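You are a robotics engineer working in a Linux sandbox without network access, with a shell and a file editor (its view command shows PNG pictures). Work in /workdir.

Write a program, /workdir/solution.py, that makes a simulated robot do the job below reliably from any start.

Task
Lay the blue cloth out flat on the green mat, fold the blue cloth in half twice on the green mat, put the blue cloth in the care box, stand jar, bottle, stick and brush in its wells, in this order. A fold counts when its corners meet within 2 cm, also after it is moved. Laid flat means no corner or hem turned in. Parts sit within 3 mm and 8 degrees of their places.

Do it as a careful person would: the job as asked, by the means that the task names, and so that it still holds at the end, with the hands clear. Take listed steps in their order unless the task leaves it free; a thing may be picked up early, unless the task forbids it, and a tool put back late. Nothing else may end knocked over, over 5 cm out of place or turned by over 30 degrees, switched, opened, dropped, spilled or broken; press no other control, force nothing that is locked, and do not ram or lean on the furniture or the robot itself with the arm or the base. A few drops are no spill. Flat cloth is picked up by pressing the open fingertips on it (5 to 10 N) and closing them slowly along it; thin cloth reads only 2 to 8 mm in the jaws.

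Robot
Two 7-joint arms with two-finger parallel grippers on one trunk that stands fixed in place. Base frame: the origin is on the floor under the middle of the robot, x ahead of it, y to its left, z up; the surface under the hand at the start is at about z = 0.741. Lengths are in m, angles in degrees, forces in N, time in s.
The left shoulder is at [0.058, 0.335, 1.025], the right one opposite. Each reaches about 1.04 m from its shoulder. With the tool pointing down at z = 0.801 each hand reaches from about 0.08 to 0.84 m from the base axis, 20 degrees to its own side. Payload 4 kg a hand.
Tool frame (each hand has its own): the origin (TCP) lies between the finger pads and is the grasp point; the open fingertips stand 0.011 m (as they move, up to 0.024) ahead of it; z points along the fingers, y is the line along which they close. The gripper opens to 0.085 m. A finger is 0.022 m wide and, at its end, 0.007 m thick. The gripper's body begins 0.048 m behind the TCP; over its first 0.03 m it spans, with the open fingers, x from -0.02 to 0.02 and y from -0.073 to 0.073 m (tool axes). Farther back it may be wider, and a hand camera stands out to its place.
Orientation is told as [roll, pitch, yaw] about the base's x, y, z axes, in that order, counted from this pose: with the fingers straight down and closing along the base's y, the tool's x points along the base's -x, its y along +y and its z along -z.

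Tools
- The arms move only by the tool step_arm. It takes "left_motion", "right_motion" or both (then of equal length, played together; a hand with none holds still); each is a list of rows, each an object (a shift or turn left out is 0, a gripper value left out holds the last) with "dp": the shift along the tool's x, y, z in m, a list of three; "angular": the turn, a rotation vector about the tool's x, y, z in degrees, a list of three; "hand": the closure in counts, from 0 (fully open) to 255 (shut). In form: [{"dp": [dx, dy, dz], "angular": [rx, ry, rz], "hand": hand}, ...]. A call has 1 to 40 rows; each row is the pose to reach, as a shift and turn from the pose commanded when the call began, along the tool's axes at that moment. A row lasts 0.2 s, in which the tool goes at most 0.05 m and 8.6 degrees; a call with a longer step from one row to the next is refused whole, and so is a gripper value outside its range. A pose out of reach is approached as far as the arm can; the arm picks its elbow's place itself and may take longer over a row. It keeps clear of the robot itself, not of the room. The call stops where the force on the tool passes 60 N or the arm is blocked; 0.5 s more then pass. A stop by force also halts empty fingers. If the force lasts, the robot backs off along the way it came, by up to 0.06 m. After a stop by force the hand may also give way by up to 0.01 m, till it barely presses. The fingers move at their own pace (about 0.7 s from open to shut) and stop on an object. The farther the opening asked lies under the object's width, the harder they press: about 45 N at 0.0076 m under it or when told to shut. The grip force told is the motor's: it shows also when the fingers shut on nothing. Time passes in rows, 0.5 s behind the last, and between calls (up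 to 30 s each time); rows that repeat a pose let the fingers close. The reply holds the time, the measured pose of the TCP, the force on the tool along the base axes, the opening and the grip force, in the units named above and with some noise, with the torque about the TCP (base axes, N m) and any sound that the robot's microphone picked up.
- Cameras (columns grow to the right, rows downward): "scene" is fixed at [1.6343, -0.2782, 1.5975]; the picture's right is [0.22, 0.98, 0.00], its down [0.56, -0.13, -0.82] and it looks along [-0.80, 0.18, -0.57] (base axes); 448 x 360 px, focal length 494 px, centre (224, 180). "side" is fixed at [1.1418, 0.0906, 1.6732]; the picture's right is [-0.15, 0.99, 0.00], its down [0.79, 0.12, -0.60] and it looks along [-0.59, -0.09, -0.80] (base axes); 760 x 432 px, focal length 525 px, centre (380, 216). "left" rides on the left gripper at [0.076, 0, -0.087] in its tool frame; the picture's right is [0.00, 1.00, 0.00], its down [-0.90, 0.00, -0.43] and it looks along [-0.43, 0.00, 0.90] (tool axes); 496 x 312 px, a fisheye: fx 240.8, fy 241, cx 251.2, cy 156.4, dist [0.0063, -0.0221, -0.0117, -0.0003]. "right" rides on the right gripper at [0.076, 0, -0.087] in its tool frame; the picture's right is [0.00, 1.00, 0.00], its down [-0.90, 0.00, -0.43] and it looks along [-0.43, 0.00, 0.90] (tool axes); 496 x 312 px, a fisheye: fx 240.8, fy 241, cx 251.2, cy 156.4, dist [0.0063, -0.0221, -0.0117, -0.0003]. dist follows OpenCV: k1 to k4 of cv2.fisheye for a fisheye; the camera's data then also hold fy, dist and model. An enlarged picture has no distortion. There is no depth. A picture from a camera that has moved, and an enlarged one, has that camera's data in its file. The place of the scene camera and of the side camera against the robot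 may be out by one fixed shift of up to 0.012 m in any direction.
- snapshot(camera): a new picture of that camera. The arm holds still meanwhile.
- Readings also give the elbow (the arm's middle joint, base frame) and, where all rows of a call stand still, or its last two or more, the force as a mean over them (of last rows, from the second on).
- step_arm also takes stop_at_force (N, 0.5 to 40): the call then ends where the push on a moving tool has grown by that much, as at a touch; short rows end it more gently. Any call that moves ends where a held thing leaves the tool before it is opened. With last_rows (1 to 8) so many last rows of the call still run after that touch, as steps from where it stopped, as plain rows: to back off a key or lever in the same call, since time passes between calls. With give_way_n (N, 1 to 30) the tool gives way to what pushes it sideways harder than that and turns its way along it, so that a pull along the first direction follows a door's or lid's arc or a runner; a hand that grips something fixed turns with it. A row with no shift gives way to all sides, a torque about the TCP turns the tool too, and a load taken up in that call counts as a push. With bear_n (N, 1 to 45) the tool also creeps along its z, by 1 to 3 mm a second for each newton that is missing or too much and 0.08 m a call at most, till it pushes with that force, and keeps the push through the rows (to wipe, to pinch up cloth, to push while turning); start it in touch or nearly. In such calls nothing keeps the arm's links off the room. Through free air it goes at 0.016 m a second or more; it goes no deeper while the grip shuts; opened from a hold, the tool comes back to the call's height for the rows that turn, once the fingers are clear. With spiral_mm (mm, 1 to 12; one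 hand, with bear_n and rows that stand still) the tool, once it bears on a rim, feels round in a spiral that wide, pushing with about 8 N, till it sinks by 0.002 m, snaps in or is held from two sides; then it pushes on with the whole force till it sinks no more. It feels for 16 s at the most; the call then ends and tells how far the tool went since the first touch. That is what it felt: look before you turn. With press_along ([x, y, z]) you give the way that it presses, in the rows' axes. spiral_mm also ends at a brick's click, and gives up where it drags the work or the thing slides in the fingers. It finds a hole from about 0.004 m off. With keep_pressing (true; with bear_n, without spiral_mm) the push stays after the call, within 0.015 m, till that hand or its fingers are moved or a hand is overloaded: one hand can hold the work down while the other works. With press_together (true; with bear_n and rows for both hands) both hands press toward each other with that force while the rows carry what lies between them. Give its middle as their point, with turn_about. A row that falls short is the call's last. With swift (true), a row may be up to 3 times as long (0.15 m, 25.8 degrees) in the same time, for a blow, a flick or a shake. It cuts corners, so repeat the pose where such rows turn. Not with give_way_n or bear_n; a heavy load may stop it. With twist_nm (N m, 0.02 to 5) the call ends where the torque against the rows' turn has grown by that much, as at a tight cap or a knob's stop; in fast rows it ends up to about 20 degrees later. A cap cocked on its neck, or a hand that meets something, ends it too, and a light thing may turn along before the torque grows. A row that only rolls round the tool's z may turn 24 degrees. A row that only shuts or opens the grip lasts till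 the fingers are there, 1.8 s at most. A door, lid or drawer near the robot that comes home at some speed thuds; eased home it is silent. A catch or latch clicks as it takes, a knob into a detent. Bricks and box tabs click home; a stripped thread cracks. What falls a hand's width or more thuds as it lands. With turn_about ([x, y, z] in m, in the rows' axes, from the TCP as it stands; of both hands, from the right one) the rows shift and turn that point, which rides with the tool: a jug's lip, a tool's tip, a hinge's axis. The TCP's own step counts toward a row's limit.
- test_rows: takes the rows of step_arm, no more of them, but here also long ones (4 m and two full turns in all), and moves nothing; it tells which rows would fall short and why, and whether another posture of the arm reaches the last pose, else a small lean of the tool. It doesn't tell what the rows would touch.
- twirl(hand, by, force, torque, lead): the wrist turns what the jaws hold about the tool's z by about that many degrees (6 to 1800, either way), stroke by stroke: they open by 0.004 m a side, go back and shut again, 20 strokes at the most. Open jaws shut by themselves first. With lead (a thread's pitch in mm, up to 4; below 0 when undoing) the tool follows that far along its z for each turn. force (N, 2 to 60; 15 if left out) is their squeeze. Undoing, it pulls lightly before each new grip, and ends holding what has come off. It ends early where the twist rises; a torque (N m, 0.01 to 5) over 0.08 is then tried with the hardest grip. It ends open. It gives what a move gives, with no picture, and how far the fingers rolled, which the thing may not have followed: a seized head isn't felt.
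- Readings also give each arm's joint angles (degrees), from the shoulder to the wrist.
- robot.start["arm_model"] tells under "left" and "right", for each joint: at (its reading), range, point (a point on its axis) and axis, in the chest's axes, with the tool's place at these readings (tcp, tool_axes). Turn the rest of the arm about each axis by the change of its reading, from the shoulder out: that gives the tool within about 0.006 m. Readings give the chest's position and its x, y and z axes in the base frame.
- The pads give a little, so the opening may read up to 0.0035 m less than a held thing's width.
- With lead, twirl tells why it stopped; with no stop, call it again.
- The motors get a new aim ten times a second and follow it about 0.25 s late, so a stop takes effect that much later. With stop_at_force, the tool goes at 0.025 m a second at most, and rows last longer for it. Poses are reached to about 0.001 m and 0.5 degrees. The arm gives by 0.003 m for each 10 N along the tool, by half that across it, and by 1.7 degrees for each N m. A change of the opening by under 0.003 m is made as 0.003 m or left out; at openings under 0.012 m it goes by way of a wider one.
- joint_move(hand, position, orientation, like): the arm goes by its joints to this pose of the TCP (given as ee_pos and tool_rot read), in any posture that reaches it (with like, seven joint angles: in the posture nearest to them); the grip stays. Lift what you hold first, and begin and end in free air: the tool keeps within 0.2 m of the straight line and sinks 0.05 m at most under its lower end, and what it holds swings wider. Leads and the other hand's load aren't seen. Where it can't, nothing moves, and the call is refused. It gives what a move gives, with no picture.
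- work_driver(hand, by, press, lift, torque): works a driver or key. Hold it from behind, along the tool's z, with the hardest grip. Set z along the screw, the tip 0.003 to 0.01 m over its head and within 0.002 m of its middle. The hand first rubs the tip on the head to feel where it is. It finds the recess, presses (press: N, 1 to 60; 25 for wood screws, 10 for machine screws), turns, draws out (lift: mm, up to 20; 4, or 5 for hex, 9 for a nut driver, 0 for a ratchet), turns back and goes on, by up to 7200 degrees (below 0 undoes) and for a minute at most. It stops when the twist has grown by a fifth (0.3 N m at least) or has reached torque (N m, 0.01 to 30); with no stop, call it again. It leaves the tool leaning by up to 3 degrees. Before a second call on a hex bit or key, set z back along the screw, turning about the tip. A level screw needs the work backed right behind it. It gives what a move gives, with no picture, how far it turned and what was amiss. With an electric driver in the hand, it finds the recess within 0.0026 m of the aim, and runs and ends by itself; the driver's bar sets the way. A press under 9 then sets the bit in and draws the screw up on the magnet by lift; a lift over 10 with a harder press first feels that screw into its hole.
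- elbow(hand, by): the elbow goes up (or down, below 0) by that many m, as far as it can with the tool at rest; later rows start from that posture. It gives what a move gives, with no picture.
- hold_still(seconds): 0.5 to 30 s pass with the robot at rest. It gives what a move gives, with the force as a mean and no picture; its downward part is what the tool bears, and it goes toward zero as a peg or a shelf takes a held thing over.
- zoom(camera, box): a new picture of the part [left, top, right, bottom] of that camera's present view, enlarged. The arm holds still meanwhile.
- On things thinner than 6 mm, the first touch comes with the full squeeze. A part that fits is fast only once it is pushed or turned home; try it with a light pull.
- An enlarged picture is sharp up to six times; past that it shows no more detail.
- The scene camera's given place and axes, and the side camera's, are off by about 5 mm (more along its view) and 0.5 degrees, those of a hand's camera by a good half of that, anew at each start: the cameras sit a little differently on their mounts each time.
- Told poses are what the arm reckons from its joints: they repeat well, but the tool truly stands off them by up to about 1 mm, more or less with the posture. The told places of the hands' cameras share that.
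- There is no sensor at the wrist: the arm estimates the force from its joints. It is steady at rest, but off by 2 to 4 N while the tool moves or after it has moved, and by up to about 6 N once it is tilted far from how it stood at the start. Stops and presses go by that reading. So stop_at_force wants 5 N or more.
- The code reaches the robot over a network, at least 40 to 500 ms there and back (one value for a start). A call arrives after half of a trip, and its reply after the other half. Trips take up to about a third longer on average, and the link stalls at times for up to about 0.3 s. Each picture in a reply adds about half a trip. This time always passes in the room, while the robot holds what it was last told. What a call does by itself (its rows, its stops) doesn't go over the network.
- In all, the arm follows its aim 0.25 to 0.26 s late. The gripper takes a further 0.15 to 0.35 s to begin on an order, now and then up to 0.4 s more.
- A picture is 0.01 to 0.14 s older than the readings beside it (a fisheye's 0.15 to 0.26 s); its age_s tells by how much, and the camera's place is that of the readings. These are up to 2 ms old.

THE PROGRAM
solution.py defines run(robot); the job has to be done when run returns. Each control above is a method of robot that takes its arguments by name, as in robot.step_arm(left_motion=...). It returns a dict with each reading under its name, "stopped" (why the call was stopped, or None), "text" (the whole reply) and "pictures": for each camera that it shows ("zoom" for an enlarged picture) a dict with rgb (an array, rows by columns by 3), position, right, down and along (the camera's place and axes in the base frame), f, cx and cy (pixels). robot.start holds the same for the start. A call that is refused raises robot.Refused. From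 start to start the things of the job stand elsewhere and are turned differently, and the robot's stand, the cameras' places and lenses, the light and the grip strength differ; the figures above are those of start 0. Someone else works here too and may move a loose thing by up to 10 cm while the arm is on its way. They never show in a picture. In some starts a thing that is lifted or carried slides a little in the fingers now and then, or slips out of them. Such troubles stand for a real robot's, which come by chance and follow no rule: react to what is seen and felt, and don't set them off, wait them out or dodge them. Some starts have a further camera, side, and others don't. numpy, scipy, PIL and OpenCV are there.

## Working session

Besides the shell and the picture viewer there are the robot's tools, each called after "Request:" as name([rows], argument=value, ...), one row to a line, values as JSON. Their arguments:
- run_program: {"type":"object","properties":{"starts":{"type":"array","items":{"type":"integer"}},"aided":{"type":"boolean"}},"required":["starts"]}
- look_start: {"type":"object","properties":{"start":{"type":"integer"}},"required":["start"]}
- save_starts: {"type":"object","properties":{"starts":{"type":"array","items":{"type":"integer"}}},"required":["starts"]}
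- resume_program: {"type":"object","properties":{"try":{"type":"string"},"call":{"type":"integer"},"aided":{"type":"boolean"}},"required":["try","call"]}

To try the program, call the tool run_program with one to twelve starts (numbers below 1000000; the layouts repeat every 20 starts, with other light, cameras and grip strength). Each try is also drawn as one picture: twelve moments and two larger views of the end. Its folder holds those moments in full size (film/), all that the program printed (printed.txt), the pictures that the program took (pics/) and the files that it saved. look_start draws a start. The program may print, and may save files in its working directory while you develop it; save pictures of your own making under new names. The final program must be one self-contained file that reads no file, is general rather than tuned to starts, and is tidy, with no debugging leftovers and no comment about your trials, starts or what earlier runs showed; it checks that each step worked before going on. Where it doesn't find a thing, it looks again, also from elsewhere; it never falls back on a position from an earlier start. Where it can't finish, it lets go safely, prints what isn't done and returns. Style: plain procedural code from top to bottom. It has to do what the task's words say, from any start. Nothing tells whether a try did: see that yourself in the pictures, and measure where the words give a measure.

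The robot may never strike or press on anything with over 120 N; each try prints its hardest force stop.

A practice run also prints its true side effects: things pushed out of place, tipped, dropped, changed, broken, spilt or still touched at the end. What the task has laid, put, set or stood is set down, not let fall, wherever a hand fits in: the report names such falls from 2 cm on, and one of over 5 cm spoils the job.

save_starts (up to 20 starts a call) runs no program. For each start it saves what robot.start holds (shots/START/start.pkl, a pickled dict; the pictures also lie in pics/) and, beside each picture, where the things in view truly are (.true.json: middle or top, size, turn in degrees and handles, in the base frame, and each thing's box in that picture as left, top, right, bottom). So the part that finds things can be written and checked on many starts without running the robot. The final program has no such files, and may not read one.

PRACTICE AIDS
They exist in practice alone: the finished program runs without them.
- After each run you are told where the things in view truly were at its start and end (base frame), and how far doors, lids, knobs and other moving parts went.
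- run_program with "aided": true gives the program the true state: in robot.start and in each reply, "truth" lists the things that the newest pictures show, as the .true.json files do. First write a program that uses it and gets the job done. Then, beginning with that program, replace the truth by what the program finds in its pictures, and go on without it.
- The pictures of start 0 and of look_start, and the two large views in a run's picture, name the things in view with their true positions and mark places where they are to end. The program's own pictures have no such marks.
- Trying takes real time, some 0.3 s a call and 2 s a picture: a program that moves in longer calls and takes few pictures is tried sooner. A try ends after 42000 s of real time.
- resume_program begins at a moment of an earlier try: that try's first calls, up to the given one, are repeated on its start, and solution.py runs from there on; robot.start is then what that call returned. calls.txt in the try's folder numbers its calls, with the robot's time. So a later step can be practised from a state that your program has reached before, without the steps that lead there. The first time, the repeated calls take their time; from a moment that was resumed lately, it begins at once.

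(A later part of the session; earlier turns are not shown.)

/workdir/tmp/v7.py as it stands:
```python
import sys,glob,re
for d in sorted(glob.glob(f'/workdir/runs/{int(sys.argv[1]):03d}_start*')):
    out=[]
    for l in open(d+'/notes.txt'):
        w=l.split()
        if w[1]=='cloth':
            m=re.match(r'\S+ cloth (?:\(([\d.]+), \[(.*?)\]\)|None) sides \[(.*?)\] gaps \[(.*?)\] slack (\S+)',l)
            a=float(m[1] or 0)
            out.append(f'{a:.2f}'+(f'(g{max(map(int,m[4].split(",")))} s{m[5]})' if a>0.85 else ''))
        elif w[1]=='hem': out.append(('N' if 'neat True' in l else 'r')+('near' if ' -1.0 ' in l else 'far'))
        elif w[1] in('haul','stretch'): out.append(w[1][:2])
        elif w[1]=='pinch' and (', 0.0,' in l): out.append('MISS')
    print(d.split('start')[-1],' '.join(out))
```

```bash
cd /workdir; python3 tmp/v7.py 38; cat src/e_spread.py
```

```text
20 0.27 ha 0.27 ha 0.82 Nfar 0.76 st 0.86(g11 s47) st 0.95(g8 s19) st 0.96(g6 s12) Nnear 0.78 st
21 0.26 ha 0.27 ha 0.79 Nfar 0.62 st 0.65 st 0.68 st 0.74 st 0.78 st 0.84 Nnear MISS 0.81 Nfar
22 0.28 ha 0.73 Nfar 0.77 st 0.86(g14 s49) st 0.97(g9 s20) Nnear 0.76 st 0.81 st 0.88(g16 s54) st 0.94(g9 s27) st
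23 0.28 ha 0.79 Nfar 0.76 st 0.82 st 0.91(g15 s54) st 0.94(g15 s38) st 0.96(g9 s22) st 0.97(g6 s17) Nnear 0.90(g9 s44) st 0.91(g11 s46) st
25 0.28 ha 0.79 Nfar 0.73 st 0.82 st 0.92(g11 s29) st 0.95(g6 s15) Nnear 0.62 st 0.65 st 0.70 st 0.78 st
26 0.27 ha 0.78 Nfar 0.61 st 0.65 st 0.68 st 0.73 st 0.80 st 0.88(g11 s45) Nnear 0.86(g6 s73) st 0.97(g6 s18) st
27 0.24 ha 0.70 Nfar 0.76 st 0.86(g15 s50) st 0.95(g14 s19) st 0.97(g10 s17) Nnear 0.80 st 0.89(g12 s44) st
28 0.29 ha 0.79 Nfar 0.61 st 0.67 st 0.71 st 0.75 st 0.81 st 0.89(g18 s40) Nnear 0.78 st 0.84 st
31 0.25 ha 0.76 Nfar 0.83 st 0.89(g13 s42) st 0.90(g15 s50) st 0.90(g14 s46) Nnear 0.72 st 0.79 st 0.87(g9 s53) st
32 0.27 ha 0.77 Nfar 0.78 st 0.87(g10 s43) st 0.98(g8 s12) Nnear 0.72 st 0.78 st 0.85 st 0.94(g9 s35) st 0.97(g7 s11) Nfar 0.74 st 0.80 st
34 0.24 ha 0.64 Nfar 0.75 st 0.84 st 0.94(g8 s13) Nnear 0.62 st 0.65 st 0.70 st 0.76 st 0.84 st 0.93(g7 s24) Nfar 0.76 st
39 0.25 ha 0.71 Nfar 0.61 st 0.64 st 0.67 st 0.72 st 0.78 st 0.87(g6 s38) Nnear 0.82 st

# ---------------------------------------------------------------- laying the cloth flat

def on_mat(wish, room):
    """The place nearest to the wished one that lies within so much of the mat's middle."""
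    return np.clip(wish, state['mat'] - room, state['mat'] + room)


def edge_pose(hand, cloth, place, outward):
    """Pose that pinches on the line from this place along outward, as near to the cloth's edge as it can."""
    places = place + np.outer(np.arange(0.04, -0.08, -0.002), outward)
    pads = [s * 0.007 * outward + t * (PINCH / 2 + 0.006) * square_to(outward) for s in (-1, 1) for t in (-1, 1)]
    fits = inside(cloth, places[:, None] + pads).min(1) > 0.009
    return touch_pose(hand, places[np.argmax(fits)], angle(outward)) if fits.any() else None


def hem_grip(cloth, hem):
    """Poses that pinch the cloth at both ends of a hem, the way the hem faces once it runs from right to left, and
    whether the pinches raise one ridge along it; None where the hands cannot take it."""
    near = hem[0, 1] > hem[-1, 1]
    ends = dict(zip(HANDS, hem[[0, -1] if near else [-1, 0]]))
    line = along(ends[LEFT] - ends[RIGHT])
    if abs(angle(line) - 90) > 72:
        return None
    inward = square_to(along(hem[-1] - hem[0]))
    poses = {hand: edge_pose(hand, cloth, end + DEV['depth'][int(near)] * inward, SIGN[hand] * line) for hand, end in ends.items()}
    neat = apart(poses) and norm(hem[0] - hem[-1]) > HEM - 0.07 and all(norm(q[4:]) < 16 for q in poses.values())
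    if not neat:
        poses = {hand: corner_pose(hand, cloth, end) for hand, end in ends.items()}
    return (poses, unit(180 * near), neat) if apart(poses) else None


def haul_corner(cloth, rank):
    """A corner of the heap, counted from the one nearest to the mat's middle."""
    corners = [(0, corner) for corner in cloth['outline'][sharpest(turning(cloth['outline'], 5), 45)]]
    corners += [(0.04, end) for _, hem in hems(cloth)[:1] for end in hem[[0, -1]]] or [(0, cloth['outline'][0])]
    return sorted(corners, key=lambda corner: corner[0] + norm(corner[1] - state['mat']))[rank % len(corners)][1]


def haul(cloth, corner, attempt):
    """Press the fingertips on a corner, or pinch it, and drag the cloth by it along a diagonal of the mat."""
    spot = on_mat([0.5, 0], 0.02)
    start = well_inside(cloth, corner, 0.018 + 0.008 * (attempt % 3 == 1))
    diagonal = np.where(spot > start, 1, -1) / np.sqrt(2)
    goal = spot + 0.205 * diagonal
    bend = goal - 0.65 * norm(goal - start) * unit(angle(diagonal) + 0.3 * wrap(angle(diagonal) - angle(goal - start)))
    t = np.linspace(0, 1, int(norm(goal - start) / 0.016) + 3)[:, None]
    track = (1 - t) ** 2 * start + 2 * t * (1 - t) * bend + t ** 2 * goal
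    hand = min(HANDS, key=lambda hand: norm(track - shoulder(hand)[:2]).max())
    travel({other_than(hand): rest_pose(other_than(hand))})
    if attempt % 3 == 2 and pinch({hand: corner_pose(hand, cloth, corner)}):
        go(hand, *[reaching(hand, above(place, 0.015), bearing(hand, place)) for place in track[3:]], speed=0.1)
    elif attempt % 3 < 2 and land({hand: touch_pose(hand, start, bearing(hand, start), 0)}, 0):
        first, last = pose(hand), reaching(hand, above(goal), bearing(hand, goal))
        bear({hand: [np.r_[place, first[2], first[3:] + share * (last - first)[3:]]
                     for place, share in zip(track, t)][-40:]}, None, 6)
    state['cloth'] = spot


def stroke_out(hold, way, depth):
    """Free the held ridge: tip the hands so that only their outer fingers bear, open them and draw the hem out."""
    tip = 14
    carry(hold, (hold['middle'], 0.004, -tip * way), speed=0.05)
    press(HANDS, 5)
    widths = np.r_[np.linspace(0.013, 0.04, 5), [0.04] * 9]
    rise = np.r_[0, widths[:-1]] / 2 * np.sin(np.radians(tip))
    drawn = np.interp(range(len(widths)), [3, 12], [0, DEV['tow']])
    knead(widths, {hand: np.c_[np.outer(drawn, way), rise] for hand in HANDS}, 5)
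    lift(HANDS, 0.05)


def shake_out(poses, way, neat):
    """Hang the cloth from both ends of a hem and lay it down on the mat, with that hem last."""
    if not pinch(poses):
        return False
    peek('pinched', above(state['cloth']), 0.2)
    hold, spot = grasp(keep_lean=neat), on_mat([0.5, 0], 0.02)
    depth = DEV['depth'][int(way[0] < 0)] if neat else 0.038
    length, foot = HEM - depth - 0.007, spot - way * (HEM / 2 + 0.018)
    state['cloth'] = spot
    if not (swing(hold, [np.clip(hold['middle'][0], spot[0] - 0.05, spot[0] + 0.1), spot[1]], 0.2, 90)
            and tauten(hold, HEM - (0.028 if neat else 0.04))
            and carry(hold, (spot - 0.08 * way, length + 0.045, 0), (foot - 0.06 * way, length + 0.025, 0), settle=3)
            and lay(hold, foot, way, length, depth, drag=0)):
        return False
    peek('laid', above(hold['middle']), 0.2)
    end, back = hold['middle'], (depth - 0.02) * way
    carry(hold, (end - 0.15 * back, 0.6 * depth, 0), (end - back, 0.012, 0), speed=0.06)
    peek('landed', above(hold['middle']), 0.2)
    if neat and way[0] < 0 and DEV['tow']:
        stroke_out(hold, way, depth)
    return True


def spread_fingers(pleats, out):
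    """Press the open fingers astride each pleat (its middle, width and slack) and part them; the inner ones stay."""
    width = max(width for _, width, _ in pleats.values())
    heading = {hand: angle(out) + (90 if square_to(out)[1] * SIGN[hand] > 0 else -90) for hand in pleats}
    poses = {hand: touch_pose(hand, place, heading[hand], width, lean=6 * (len(pleats) - 1))
             for hand, (place, _, _) in pleats.items()}
    if len(poses) == 1:
        travel({hand: rest_pose(hand) for hand in HANDS if hand not in poses})
    if not ((len(poses) == 1 or apart(poses)) and land(poses, width)):
        return False
    peek('astride', above(np.mean([p[0] for p in pleats.values()], 0)), 0.2)
    widths = {hand: np.interp(range(12), [0, 8], [width, min(width + slack + 0.008, FULL)])
              for hand, (_, _, slack) in pleats.items()}
    opened = {hand: np.r_[width, widths[hand][:-1]] for hand in poses}
    knead(widths, {hand: np.c_[np.outer(gaps - width, out) / 2, tips_ahead(gaps) - tips_ahead(width)]
                   for hand, gaps in opened.items()}, 6)
    lift(poses, 0.05)
    return True


def smooth(cloth, tolerance, way):
    """Open what is left of the pleat behind the hem that faces this way, for as long as that helps."""
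    before = np.inf
    for _ in range(5):
        short, ends = threads(cloth)
        half = np.s_[:9] if abs((ends[4, 0] - ends[4, 1]) @ way) > abs((ends[13, 0] - ends[13, 1]) @ way) else np.s_[9:]
        short, tips = short[half], np.array([pair[np.argmax(pair @ way)] for pair in ends[half]])
        if tips[0, 1] < tips[-1, 1]:
            short, tips = short[::-1], tips[::-1]
        peek('say', 'threads', np.round(short * 1000))
        if short.max() < tolerance or short.mean() > before - 0.002 or cloth['area'] < 0.6 * HEM ** 2:
            break
        before, line = short.mean(), along(tips[0] - tips[-1])
        out = square_to(line) * np.sign(square_to(line) @ way)
        tips[[0, -1]] += np.outer([-0.02, 0.02], line)
        first = int(np.argmax(short))
        second = max((k for k in range(9) if abs(k - first) > 3), key=lambda k: short[k])
        chosen = (2, 6) if short[[2, 6]].min() > tolerance else sorted((first, second)) if short[second] > 0.01 else [first]
        pleats = {}
        for hand, k in zip(HANDS if len(chosen) == 2 or tips[first, 1] > 0 else [RIGHT], chosen):
            inner = pleat_on(cloth, tips[k], out) + 0.004
            outer = max(inner - 0.03 - short[k] / 3, 0.014)
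            inner = max(inner, outer + 0.035)
            pleats[hand] = tips[k] - (inner + outer) / 2 * out, inner - outer, short[k]
        peek('say', 'stretch', chosen, [np.round([(tips[k] - p[0]) @ out, p[1]], 3).tolist() for k, p in zip(chosen, pleats.values())])
        if not spread_fingers(pleats, out):
            break
        cloth = look_at_cloth()
        peek('cloth', cloth)
    return cloth


def spread_cloth():
    """Hang the cloth from its best hem, lay it down and smooth it, till it lies flat on the mat."""
    misses, hauls, last = 0, 0, None
    for attempt in range(DEV['passes']):
        cloth = look_at_cloth()
        peek('cloth', cloth)
        tolerance = min(0.014 + 0.001 * attempt, 0.021)
        if last is not None and last[1]:
            cloth = smooth(cloth, tolerance, last[0])
        if lies_flat(cloth, tolerance) and not DEV.get('again'):
            return cloth
        ranked = sorted(hems(cloth)[:8], key=lambda hem: 8 * damage(cloth, hem[1]) - hem[0])
        grips = [grip for grip in (hem_grip(cloth, hem) for _, hem in ranked) if grip]
        grips.sort(key=lambda grip: last is not None and grip[1] @ last[0] > 0)
        if grips and misses % 3 < 2 and norm(cloth['middle'] - state['mat']) < 0.15 and (hauls > 2 or cloth['area'] > 0.4 * HEM ** 2):
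            poses, way, neat = grips[misses % 3 % len(grips)]
            peek('say', 'hem', poses[LEFT][:2], poses[RIGHT][:2], way[0], 'neat', neat, misses)
            misses, last = (0, (way, neat)) if shake_out(poses, way, neat) else (misses + 1, None)
        else:
            peek('say', 'haul')
            haul(cloth, haul_corner(cloth, hauls // 3), hauls)
            misses, hauls, last = misses + (misses % 3 == 2), hauls + 1, None
        let_go()
    raise Trouble('the cloth could not be laid flat')
```

```bash
cd /workdir; cat src/d_handle.py src/f_fold.py src/j_run.py; cat dev/plans.py; for s in 20 22 23 25 27 32 34 31; do echo == $s; grep -E "threads|stretch|hem " runs/038_start$s/notes.txt | head -9 | cut -c1-170; done
```

```text
# ---------------------------------------------------------------- handling the cloth

PAD = 0.011             # half the width of a finger
PINCH = 0.04            # opening from which flat cloth is gathered


def touch_pose(hand, place, heading, width=PINCH, lean=0):
    """Pose with both open fingertips on the table round the place; None where no lean along the heading reaches it.

    A lean that is asked for points the fingers away from the shoulder.
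    """
    outward = 1 if abs(wrap(heading - bearing(hand, place))) < 90 else -1
    for extra in sorted(range(-25, 46), key=abs):
        slope = outward * (lean + extra)
        q = make_pose(hand, above(place, PAD * abs(np.sin(np.radians(slope)))), heading, slope * unit(heading))
        q = backed(q, tips_ahead(width) - TIP)
        if within_reach(hand, q):
            return q
    return None


def corner_pose(hand, cloth, corner, heading=None):
    """Pose nearest to a corner in which both fingertips come down on the cloth."""
    heading = bearing(hand, corner) if heading is None else heading
    rough = touch_pose(hand, corner, heading)
    heel = 0 if rough is None else np.clip(rough[4:] @ unit(heading) / 8, -1, 1) * 0.004
    pads = [(s * 0.007 - heel) * unit(heading) + t * (PINCH / 2 + 0.012) * unit(heading + 90)
            for s in (-1, 1) for t in (-1, 1)]
    places = grid(corner, 0.09, 0.002).reshape(-1, 2)
    shortfall = np.maximum(0.006 - inside(cloth, places[:, None] + pads).min(1), 0)
    return touch_pose(hand, places[np.argmin(norm(places - corner) + 30 * shortfall)], heading)


def well_inside(cloth, place, depth):
    """The nearest place that lies so far inside the cloth's outline."""
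    places = grid(place, 0.06, 0.002).reshape(-1, 2)
    return places[np.argmin(norm(places - place) + 30 * np.maximum(depth - inside(cloth, places), 0))]


def bear(paths, widths, force, **options):
    """Follow the paths while pressing on the table."""
    if len(paths) == 1:
        options['press_along'] = (-tool(next(iter(paths)))[1][2]).tolist()
    reply = step(paths, widths, bear_n=force, **options)
    peek(reply)


def press(hands, force=8, **options):
    bear({hand: [pose(hand)] * 3 for hand in hands}, None, force, **options)


def land(poses, width):
    """Bring the fingertips down at this opening and press them on the cloth; tells whether they got there."""
    if any(q is None for q in poses.values()):
        return False
    grip, hovers = {hand: width for hand in poses}, {hand: raised(hand, q, 0.045) for hand, q in poses.items()}
    nearer = min(poses, key=lambda hand: poses[hand][0])
    if np.ptp([q[0] for q in poses.values()]) > max(0.1, 1.5 * np.ptp([q[1] for q in poses.values()])):
        other = other_than(nearer)
        aside = reaching(other, above(poses[other][:2] + [0, 0.25 * SIGN[other]], 0.2), poses[other][3])
        travel({nearer: hovers[nearer], other: aside}, grip=grip)
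    if not travel(hovers, grip=grip):
        return False
    raise_elbows(poses)
    close = {hand: [backed(q, 0.006) if len(poses) > 1 else shifted(q, 0, 0, 0.006)] for hand, q in poses.items()}
    if not move(close, speed=0.1, grip=grip):
        return False
    press(poses)
    return True


def knead(widths, shifts, force=8):
    """Work the pressing fingers through these openings while each hand slides through its list of shifts."""
    jog = 0.0008 * (np.arange(40) % 2)                  # rows that only work the grip would be slow
    paths = {hand: [shifted(shifted(pose(hand), *shift), tiny) for shift, tiny in zip(way, jog)]
             for hand, way in shifts.items()}
    bear(paths, widths if isinstance(widths, dict) else {hand: widths for hand in shifts}, force)


def gather(hands, width=PINCH, sweep=(0, 0)):
    """Close the pressing fingers slowly, so that the cloth rises between them."""
    widths = np.r_[np.linspace(width, 0.013, int(width / 0.0075))[1:], 0, 0, 0]
    way = np.outer(1 - np.r_[width, widths[:-1]] / width, sweep)
    knead(widths, {hand: way for hand in hands})
    if max(reading(hand, 'grip_width') for hand in hands) > 0.012:
        knead([0.013, 0, 0], {hand: np.zeros((3, 2)) for hand in hands})


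def held(hands):
    return all(holding(hand) for hand in hands)


def pinch(poses, width=PINCH):
    """Pinch up the uppermost layer at these poses; tells whether every hand has it."""
    if not land(poses, width):
        return False
    gather(poses, width)
    lift(poses, 0.02)
    peek('say', 'pinch', *[(hand[0], reading(hand, 'grip_width'), reading(hand, 'grip_force')) for hand in poses])
    return held(poses)


def nip(hand, edge, inward, depth, heading):
    """Pin the cloth so far inside its edge with one finger and sweep all layers up against it with the other."""
    width = depth + 0.01
    if not land({hand: touch_pose(hand, edge + (depth - width / 2) * inward, heading, width)}, width):
        return False
    gather([hand], width, (width / 2 - 0.003) * inward)
    return True


def let_go():
    """Set down whatever a hand holds of the cloth, and lift both hands clear."""
    full = [hand for hand in HANDS if reading(hand, 'grip_width') < 0.012]
    low = [hand for hand in HANDS if hand in full or pose(hand)[2] < state['table'] + 0.06]
    laden = [hand for hand in full if holding(hand)]
    if len(laden) == 1 and pose(laden[0])[2] > state['table'] + 0.1:
        hand, other = laden[0], other_than(laden[0])
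        travel({other: rest_pose(other)}, grip={other: FULL})
        go(hand, *[reaching(hand, above(state['mat'] + [0, SIGN[hand] * aside], height), pose(hand)[3])
                   for aside, height in ((-0.1, 0.3), (0.12, 0.05))], speed=0.15)
        low = full = laden
    if full:
        move({hand: [reaching(hand, above(pose(hand), 0.012), pose(hand)[3], pose(hand)[4:])] for hand in full},
             speed=0.12)
        set_grip(full, 0.03)
    if low:
        lift(low, 0.07)


def grasp(keep_lean=False):
    """How the hands stand on the line from the right to the left one: middle, direction and each hand's seat."""
    tips = np.array([pose(hand)[:2] for hand in HANDS])
    line = 90 + wrap(angle(tips[0] - tips[1]) - 90)
    seats = {hand: [(tip - tips.mean(0)) @ unit(line), pose(hand)[3] - line, keep_lean * pose(hand)[4:] @ unit(line)]
             for hand, tip in zip(HANDS, tips)}
    return {'middle': tips.mean(0), 'line': line, 'seats': seats}


def carry(hold, *stations, speed=0.13, settle=0):
    """Move the holding hands as one through stations of middle, height and lean; tells whether they still hold."""
    ways = {hand: [reaching(hand, above(middle + offset * unit(hold['line']), height), hold['line'] + heading,
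                            own * unit(hold['line']) + lean) for middle, height, lean in stations]
            for hand, (offset, heading, own) in hold['seats'].items()}
    hold['middle'] = stations[-1][0]
    move(ways, speed=speed, spin=30, settle=settle)
    return held(ways)


def swing(hold, middle, height, line):
    """Carry the hanging cloth to a place, turning it on the way; tells whether the hands still hold."""
    count = int(abs(line - hold['line']) / 12) + 1
    rise = pose(next(iter(hold['seats'])))[2] - state['table']
    course = np.linspace([*hold['middle'], rise, hold['line']], [*middle, height, line], count + 1)[1:]
    ways = {hand: [reaching(hand, above(at[:2] + offset * unit(at[3]), at[2]), at[3] + heading, own * unit(at[3]))
                   for at in course] for hand, (offset, heading, own) in hold['seats'].items()}
    hold.update(middle=np.array(middle), line=line)
    move(ways, speed=0.14, spin=30, settle=2)
    return held(ways)


def tauten(hold, span):
    """Draw the hands apart till the cloth between them is just taut, to this span at the most."""
    line = unit(hold['line'])
    slack = span - (pose(LEFT) - pose(RIGHT))[:2] @ line
    if slack > 0.003:
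        taut = not go(LEFT, shifted(pose(LEFT), *(slack * line)), speed=0.05, stop_at_force=5)
        half = (pose(LEFT) - pose(RIGHT))[:2] @ line / 2 - 0.004 * taut
        hold['middle'] = (pose(LEFT) + pose(RIGHT))[:2] / 2
        for hand in HANDS:
            hold['seats'][hand][0] = SIGN[hand] * half
    peek('say', 'taut', slack, 2 * hold['seats'][LEFT][0], reading(LEFT, 'contact_force'), reading(LEFT, 'grip_width'), reading(RIGHT, 'grip_width'))
    return held(HANDS)


def lay(hold, foot, way, length, end, lean=0, drag=0.008):
    """Let the hanging cloth's lower edge touch at the foot, lay the rest down along the way and drag it on a little."""
    profile = [(0.1 * length + 0.6 * drag, length - 0.018, 0), (0.6 * length + 0.7 * drag, 0.55 * length, 0.5),
               (length + 0.7 * drag - 0.025, max(end, 0.035), 1), (length + drag, end, 1)]
    return carry(hold, *[(foot + way * s, z, -way * lean * share) for s, z, share in profile], speed=0.11)

# ---------------------------------------------------------------- folding

def facing(cloth, way=0):
    """The cloth's corners as seen along this way: near right, far right, far left, near left."""
    corners = quadrangle(cloth)
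    return np.roll(corners, -np.argmin(corners @ unit(way + 45)), 0)


def slip_off(way, depth):
    """Open the leaning fingers a little and draw them off the crease."""
    set_grip(HANDS, 0.022)
    move({hand: [reaching(hand, pose(hand)[:3] + [*back * way, rise], pose(hand)[3], pose(hand)[4:] * share)
                 for back, rise, share in ((depth + 0.015, 0.02, 1), (depth + 0.02, 0.08, 0.5))] for hand in HANDS}, speed=0.1)


def fold_once(cloth):
    """Lift the flat cloth by its middle line and lay it down double."""
    corners = facing(cloth)
    ends = {LEFT: corners[2:].mean(0), RIGHT: corners[:2].mean(0)}
    line = angle(ends[LEFT] - ends[RIGHT])
    if not pinch({hand: touch_pose(hand, ends[hand] - SIGN[hand] * 0.017 * unit(line),
                                   line - 90 + 90 * SIGN[hand]) for hand in HANDS}):
        return False
    hold = grasp()
    half = np.mean([norm(corners[1] - corners[0]), norm(corners[2] - corners[3])]) / 2
    spot = on_mat([0.5, -0.15], [0.115, 0.04])
    foot, length = spot + [half / 2, 0], half - PINCH / 2
    state['cloth'] = spot
    if not (carry(hold, (hold['middle'], length + 0.03, 0)) and swing(hold, foot + [0.03, 0], length + 0.025, 90)
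            and lay(hold, foot, unit(180), length, 0.015, lean=32)):
        return False
    slip_off(unit(180), 0.02)
    return True


def hem_below(hem, out, asides):
    """Where the right hand sees the cloth end on the table, on lines so far beside this point of a hem.

    None if it sees bare mat up to its fingers.
    """
    offsets = np.linspace(-0.035, 0.035, 71)
    strip = hem + offsets[:, None, None] * out + np.array(asides)[:, None] * square_to(out)
    DEV['tag'] = 'under'
    rows = blue(plan(close_up(RIGHT, above(hem), 0.06), strip)).mean(1) > 0.7
    return hem + offsets[rows].max() * out if rows.sum() > 3 else None


def take_hems(crease, hem, line):
    """Pinch both hems of the doubled cloth with the right hand; tells whether it has them.

    A plain pinch takes the upper layer alone. So that is first slid back a little while the left hand pins the
    crease, and the fingers then come down aslant, with only their outer edges on the bared strip of the lower one.
    """
    out = unit(line)
    pin = {LEFT: touch_pose(LEFT, crease + 0.018 * out, line, lean=28)}
    for attempt in range(4):
        if not land({**pin, RIGHT: touch_pose(RIGHT, hem - (PAD + 0.002) * out, line)}, PINCH):
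            break
        pin, start, back = {}, pose(RIGHT), DEV['back'] + 0.002 * attempt
        bear({LEFT: [pose(LEFT)] * 5, RIGHT: [shifted(start, *(-share * back * out)) for share in (0.3, 0.7, 1, 1, 1)]},
             None, 5)
        go(RIGHT, raised(RIGHT, pose(RIGHT), 0.02), reaching(RIGHT, above(hem - 0.015 * out, 0.05), line, -15 * out),
           speed=0.1, settle=2)
        seen = hem_below(hem, out, [-0.027, -0.022, 0.022, 0.027])
        if seen is None:
            break
        hem, followed = seen, (hem - seen) @ out
        peek('say', 'followed', followed)
        if followed > back - 0.008:
            continue
        if not land({RIGHT: touch_pose(RIGHT, hem - (PAD + 0.001) * out, line, lean=-20)}, PINCH):
            break
        DEV['tag'] = 'heel'; close_up(RIGHT, above(hem), 0.05)
        gather([RIGHT])
        low = pose(RIGHT)
        go(RIGHT, shifted(low, *(-0.002 * out), 0.025), speed=0.1, settle=2)
        seen = hem_below(hem, out, [-0.006, 0, 0.006])
        peek('say', 'under', low[4:], seen is None or (seen - hem) @ out, reading(RIGHT, 'grip_width'))
        go(RIGHT, shifted(low, 0, 0, 0.002), speed=0.1)
        if holding(RIGHT) and (seen is None or (hem - seen) @ out > 0.016):
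            return True
        press([RIGHT], 5)
        knead(np.linspace(0.013, PINCH + 0.01, 7), {RIGHT: np.zeros((7, 2))}, 5)
    return False


def lift_double(cloth):
    """Take the doubled cloth by the middle of its hems and of its crease; gives the hold, or None."""
    corners = facing(cloth)
    crease, hem = corners[[0, 3]].mean(0), corners[1:3].mean(0)
    line = angle(corners[2] - corners[1] + corners[3] - corners[0]) - 90
    if not take_hems(crease, hem, line):
        return None
    press([LEFT])
    gather([LEFT])
    lift([LEFT], 0.02)
    for inset in (0.015, 0.022):
        if not holding(LEFT):
            pinch({LEFT: touch_pose(LEFT, crease + inset * unit(line), line, lean=25)})
    peek('say', 'double', reading(LEFT, 'grip_width'), reading(RIGHT, 'grip_width'))
    return grasp(keep_lean=True) if held(HANDS) else None


def fold_twice(cloth):
    """Lift the doubled cloth by both ends of its short middle line and lay it down in four layers."""
    corners = facing(cloth)
    hold = lift_double(cloth)
    if hold is None:
        return False
    half = np.mean([norm(corners[2] - corners[1]), norm(corners[3] - corners[0])]) / 2
    spot, way, drag = on_mat([0.6, 0], [0.045, 0.04]), unit(225), 0.045
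    foot, length = spot - (half / 2 + drag) * way, half - PINCH / 2
    state['cloth'] = spot
    if not (carry(hold, (hold['middle'], length + 0.035, 0), speed=0.1)
            and swing(hold, foot - 0.02 * way, length + 0.02, 135)):
        return False
    peek('say', 'level', hang_truth(hold))
    if not lay(hold, foot, way, length, 0.018, lean=32, drag=drag):
        return False
    slip_off(way, 0.04)
    return True


def tow(start, heading, goal, way, trail):
    """Places and headings of a hand that tows a thing, trailing by so much, round a smooth bend to the goal."""
    first, last = start - trail * heading, goal - trail * way
    pull = 0.4 * norm(last - first)
    t = np.linspace(0, 1, 12)[:, None]
    a, b = first + pull * heading, last - pull * way
    track = (1 - t) ** 3 * first + 3 * t * (1 - t) * ((1 - t) * a + t * b) + t ** 3 * last
    tangents = (1 - t) ** 2 * (a - first) + 2 * t * (1 - t) * (b - a) + t ** 2 * (last - b)
    return track + trail * tangents / norm(tangents)[:, None], angle(tangents.T)


def stow_cloth(cloth):
    """Take the folded cloth by the middle of its last crease and draw it over the box's side into its compartment."""
    corners = facing(cloth, 45)
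    crease = corners[[0, 3]].mean(0)
    inward = along(corners[1:3].mean(0) - crease)
    if not nip(RIGHT, crease, inward, 0.03, angle(inward) - 90):
        return False
    middle, out = compartment()
    way = -square_to(out)
    places, headings = tow(pose(RIGHT)[:2], -inward, middle - 0.135 * way, way, 0.09)
    heights = np.interp(np.linspace(0, 1, len(places)), [0, 0.2, 0.6, 1], [0.008, 0.04, 0.045, 0.08])
    go(RIGHT, *[reaching(RIGHT, above(place, height), heading + 90)
                for place, height, heading in zip(places, heights, headings)], speed=0.07, spin=25)
    peek('tow', above(pose(RIGHT)), 0.18)
    if not holding(RIGHT):
        return False
    raise_elbows([RIGHT])
    peek('say', 'stow', reading(RIGHT, 'grip_width'), note_wells(snapshot(RIGHT), middle - 0.14 * out, 0.2))
    middle, out = compartment()
    way = -square_to(out)
    profile = ((-0.11, 0.08), (-0.04, 0.08), (0.025, 0.05), (0.056, 0.02), (0.064, BOX_FLOOR + 0.005))
    go(RIGHT, *[reaching(RIGHT, above(middle + ahead * way, height), angle(out)) for ahead, height in profile], speed=0.06)
    peek('towed', above(middle), 0.15)
    widths = np.r_[np.linspace(0.013, 0.024, 3), 0.024, 0.024]
    step({RIGHT: [shifted(pose(RIGHT), *(0.3 * w * way)) for w in np.r_[0, widths[:-1]]]}, {RIGHT: widths})
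    lift([RIGHT], 0.08)
    state['cloth'] = middle
    return True

# ---------------------------------------------------------------- the job

def folded(cloth, times):
    """Whether the outline is that of the cloth folded so many times."""
    if times == 0:
        return lies_flat(cloth, 0.021)
    corners = facing(cloth)
    sides = norm(corners - np.roll(corners, 1, 0)) - HEM / 2 * np.array([2, 1, 2, 1] if times == 1 else [1] * 4)
    return -0.02 < sides.min() and sides.max() < 0.02 and missing(cloth).max() < 0.015


def lies_stowed(cloth):
    """Whether the folded cloth lies within the walls of its compartment."""
    middle, out = compartment()
    return folded(cloth, 2) and np.abs((cloth['outline'] - middle) @ np.array([out, square_to(out)]).T).max() < 0.106


def put_cloth_away():
    """Lay the cloth flat, fold it twice and stow it; begin again where a step has spoilt it."""
    cloth, folds = spread_cloth(), 0
    for _ in range(12):
        (fold_once, fold_twice, stow_cloth)[folds](cloth)
        let_go()
        cloth = look_at_cloth(radius=(0.21, 0.15, 0.16)[folds])
        peek('cloth', cloth); peek('quarter', above(state['cloth']), 0.14); print(state['now']['time'], folds, cloth_truth())
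        if folds == 2 and lies_stowed(cloth):
            return
        if folds < 2 and folded(cloth, folds + 1):
            folds += 1
        elif not folded(cloth, folds) or np.abs(cloth['outline'] - state['mat']).max() > state['mat size']:
            cloth, folds = spread_cloth(), 0
    raise Trouble('the cloth could not be folded and stowed')
# python3 dev/plans.py RUN [starts] [regex] [half] [cols]: plan views of logged looks with true corners
import sys,re; sys.path.insert(0,'/workdir/dev')
from srcmod import *
n=int(sys.argv[1]); st=sys.argv[2].split(',') if len(sys.argv)>2 and sys.argv[2]!='all' else None; pat=sys.argv[3] if len(sys.argv)>3 else 'look_at_cloth'
half=float(sys.argv[4]) if len(sys.argv)>4 else 0.25; cols=int(sys.argv[5]) if len(sys.argv)>5 else 8; W=min(1900//cols,400); ims=[]; lab=[]
for d in off.runs(n):
    s=d.split('start')[-1]
    if st and s not in st: continue
    for i,(tag,p,T) in enumerate(off.load(d)):
        if not(re.search(pat,tag) and isinstance(p,dict) and 'rgb' in p) or 'model' in p and p['model']=='fisheye' or p['cam'] not in HANDS: continue
        state['table']=p['state']['table']; p=corrected(p,p['mount']); c=np.array(T['blue cloth']['centre'][:2]) if 'blue cloth' in T else p['state']['cloth']
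        im=plan(p,grid(c,half,2*half/W)).astype(np.uint8).copy()
        for k,P in enumerate(T.get('blue cloth',{}).get('own_corners',[])):
            u=(int((P[1]-c[1]+half)/(2*half/W)),int((P[0]-c[0]+half)/(2*half/W))); cv2.circle(im,u,2,(255,0,0) if P[2]<0.7455 else (255,255,0),-1)
        ims.append(im); lab.append(f"{s} #{i} t{p['time']:.0f}")
off.grid(ims,cols,labels=lab)
== 20
69.5 hem [0.6267, 0.1336] [0.6699, -0.1405] 1.0 neat True 0
111.5 threads [74.0, 68.0, 68.0, 71.0, 76.0, 76.0, 71.0, 68.0, 79.0]
111.5 stretch (2, 6) [[0.043, 0.053], [0.039, 0.05]]
126.7 threads [47.0, 38.0, 39.0, 42.0, 44.0, 47.0, 40.0, 38.0, 45.0]
126.7 stretch (2, 6) [[0.05, 0.043], [0.053, 0.043]]
143.9 threads [7.0, 3.0, 4.0, 9.0, 12.0, 12.0, 12.0, 11.0, 19.0]
143.9 stretch [4, 8] [[0.116, 0.035], [0.102, 0.036]]
159.7 threads [7.0, 2.0, 4.0, 9.0, 10.0, 9.0, 5.0, 1.0, 10.0]
159.7 hem [0.4926, 0.1401] [0.4921, -0.1421] -1.0 neat True 0
== 22
44.0 hem [0.5654, 0.0488] [0.6131, -0.2248] 1.0 neat True 0
87.9 threads [69.0, 61.0, 62.0, 70.0, 67.0, 71.0, 63.0, 63.0, 72.0]
87.9 stretch (2, 6) [[0.043, 0.051], [0.04, 0.051]]
103.1 threads [33.0, 26.0, 30.0, 39.0, 39.0, 40.0, 34.0, 38.0, 49.0]
103.1 stretch (2, 6) [[0.05, 0.04], [0.044, 0.041]]
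118.9 threads [7.0, -0.0, 2.0, 6.0, -1.0, 0.0, -1.0, 1.0, 13.0]
118.9 hem [0.4489, 0.0627] [0.4434, -0.2153] -1.0 neat True 0
158.0 threads [82.0, 76.0, 73.0, 72.0, 69.0, 64.0, 63.0, 67.0, 74.0]
158.0 stretch (2, 6) [[0.031, 0.035], [0.034, 0.04]]
== 23
35.1 hem [0.5749, 0.1206] [0.6269, -0.1534] 1.0 neat True 0
70.2 threads [77.0, 71.0, 72.0, 70.0, 68.0, 65.0, 64.0, 63.0, 74.0]
70.2 stretch (2, 6) [[0.04, 0.051], [0.036, 0.044]]
83.5 threads [42.0, 37.0, 40.0, 48.0, 53.0, 58.0, 59.0, 58.0, 71.0]
83.5 stretch (2, 6) [[0.047, 0.043], [0.037, 0.045]]
97.3 threads [3.0, -1.0, 4.0, 14.0, 21.0, 31.0, 37.0, 41.0, 54.0]
97.3 stretch [4, 8] [[0.061, 0.037], [0.055, 0.048]]
112.3 threads [0.0, -2.0, -2.0, 0.0, 1.0, 8.0, 16.0, 22.0, 38.0]
112.3 stretch [8] [[0.065, 0.043]]
== 25
38.8 hem [0.5574, 0.0432] [0.578, -0.2319] 1.0 neat True 0
77.5 threads [81.0, 74.0, 72.0, 70.0, 72.0, 78.0, 80.0, 80.0, 90.0]
77.5 stretch (2, 6) [[0.044, 0.054], [0.035, 0.042]]
90.9 threads [52.0, 45.0, 43.0, 42.0, 45.0, 45.0, 48.0, 50.0, 62.0]
90.9 stretch (2, 6) [[0.058, 0.044], [0.053, 0.046]]
107.8 threads [17.0, 10.0, 7.0, 7.0, 9.0, 12.0, 14.0, 17.0, 29.0]
107.8 stretch [0, 8] [[0.053, 0.036], [0.052, 0.04]]
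122.7 threads [12.0, 2.0, 4.0, 7.0, 8.0, 5.0, 2.0, -4.0, 5.0]
122.7 hem [0.445, 0.069] [0.4332, -0.2086] -1.0 neat True 0
== 27
52.5 hem [0.5993, 0.1257] [0.6726, -0.1388] 1.0 neat True 0
92.8 threads [77.0, 64.0, 63.0, 64.0, 64.0, 64.0, 65.0, 67.0, 78.0]
92.8 stretch (2, 6) [[0.042, 0.051], [0.042, 0.052]]
109.0 threads [44.0, 31.0, 29.0, 33.0, 35.0, 35.0, 37.0, 40.0, 50.0]
109.0 stretch (2, 6) [[0.051, 0.04], [0.048, 0.042]]
126.1 threads [14.0, -0.0, -2.0, 2.0, 3.0, 5.0, 7.0, 8.0, 19.0]
126.1 stretch [0, 8] [[0.031, 0.035], [0.081, 0.036]]
141.5 threads [14.0, -1.0, -0.0, 3.0, 3.0, 5.0, 2.0, 0.0, 9.0]
141.5 hem [0.4993, 0.1116] [0.5037, -0.1693] -1.0 neat True 0
== 32
46.1 hem [0.6049, 0.1445] [0.6626, -0.1279] 1.0 neat True 0
87.0 threads [68.0, 62.0, 65.0, 68.0, 68.0, 66.0, 63.0, 65.0, 73.0]
87.0 stretch (2, 6) [[0.041, 0.052], [0.044, 0.051]]
102.5 threads [35.0, 32.0, 33.0, 36.0, 38.0, 36.0, 35.0, 37.0, 43.0]
102.5 stretch (2, 6) [[0.048, 0.041], [0.045, 0.042]]
119.5 threads [3.0, -0.0, 1.0, 3.0, -0.0, -1.0, -2.0, 0.0, 6.0]
119.5 hem [0.5237, 0.1445] [0.5206, -0.1353] -1.0 neat True 0
167.4 threads [94.0, 86.0, 89.0, 93.0, 96.0, 89.0, 80.0, 75.0, 86.0]
167.4 stretch (2, 6) [[0.071, 0.06], [0.073, 0.057]]
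== 34
39.7 hem [0.6308, 0.0294] [0.693, -0.2343] 1.0 neat True 0
77.0 threads [70.0, 67.0, 65.0, 64.0, 62.0, 65.0, 67.0, 73.0, 81.0]
77.0 stretch (2, 6) [[0.04, 0.052], [0.04, 0.051]]
91.5 threads [42.0, 34.0, 34.0, 34.0, 31.0, 33.0, 34.0, 41.0, 50.0]
91.5 stretch (2, 6) [[0.047, 0.041], [0.048, 0.041]]
107.4 threads [6.0, -2.0, 0.0, 2.0, -0.0, -0.0, -1.0, 6.0, 13.0]
107.4 hem [0.574, 0.059] [0.5756, -0.2153] -1.0 neat True 0
144.8 threads [121.0, 115.0, 117.0, 117.0, 114.0, 114.0, 112.0, 115.0, 125.0]
144.8 stretch (2, 6) [[0.053, 0.069], [0.055, 0.067]]
== 31
37.7 hem [0.5829, 0.0719] [0.5956, -0.2068] 1.0 neat True 0
79.7 threads [81.0, 69.0, 63.0, 49.0, 42.0, 37.0, 36.0, 33.0, 37.0]
79.7 stretch (2, 6) [[0.032, 0.035], [0.032, 0.035]]
94.2 threads [22.0, 17.0, 17.0, 24.0, 30.0, 32.0, 34.0, 36.0, 42.0]
94.2 stretch (2, 6) [[0.049, 0.036], [0.031, 0.035]]
112.3 threads [12.0, 6.0, 11.0, 22.0, 29.0, 32.0, 32.0, 32.0, 50.0]
112.3 stretch [4, 8] [[0.032, 0.035], [0.032, 0.035]]
127.4 threads [13.0, 9.0, 13.0, 24.0, 27.0, 30.0, 32.0, 32.0, 46.0]
127.4 hem [0.472, 0.1302] [0.4505, -0.1502] -1.0 neat True 0
```

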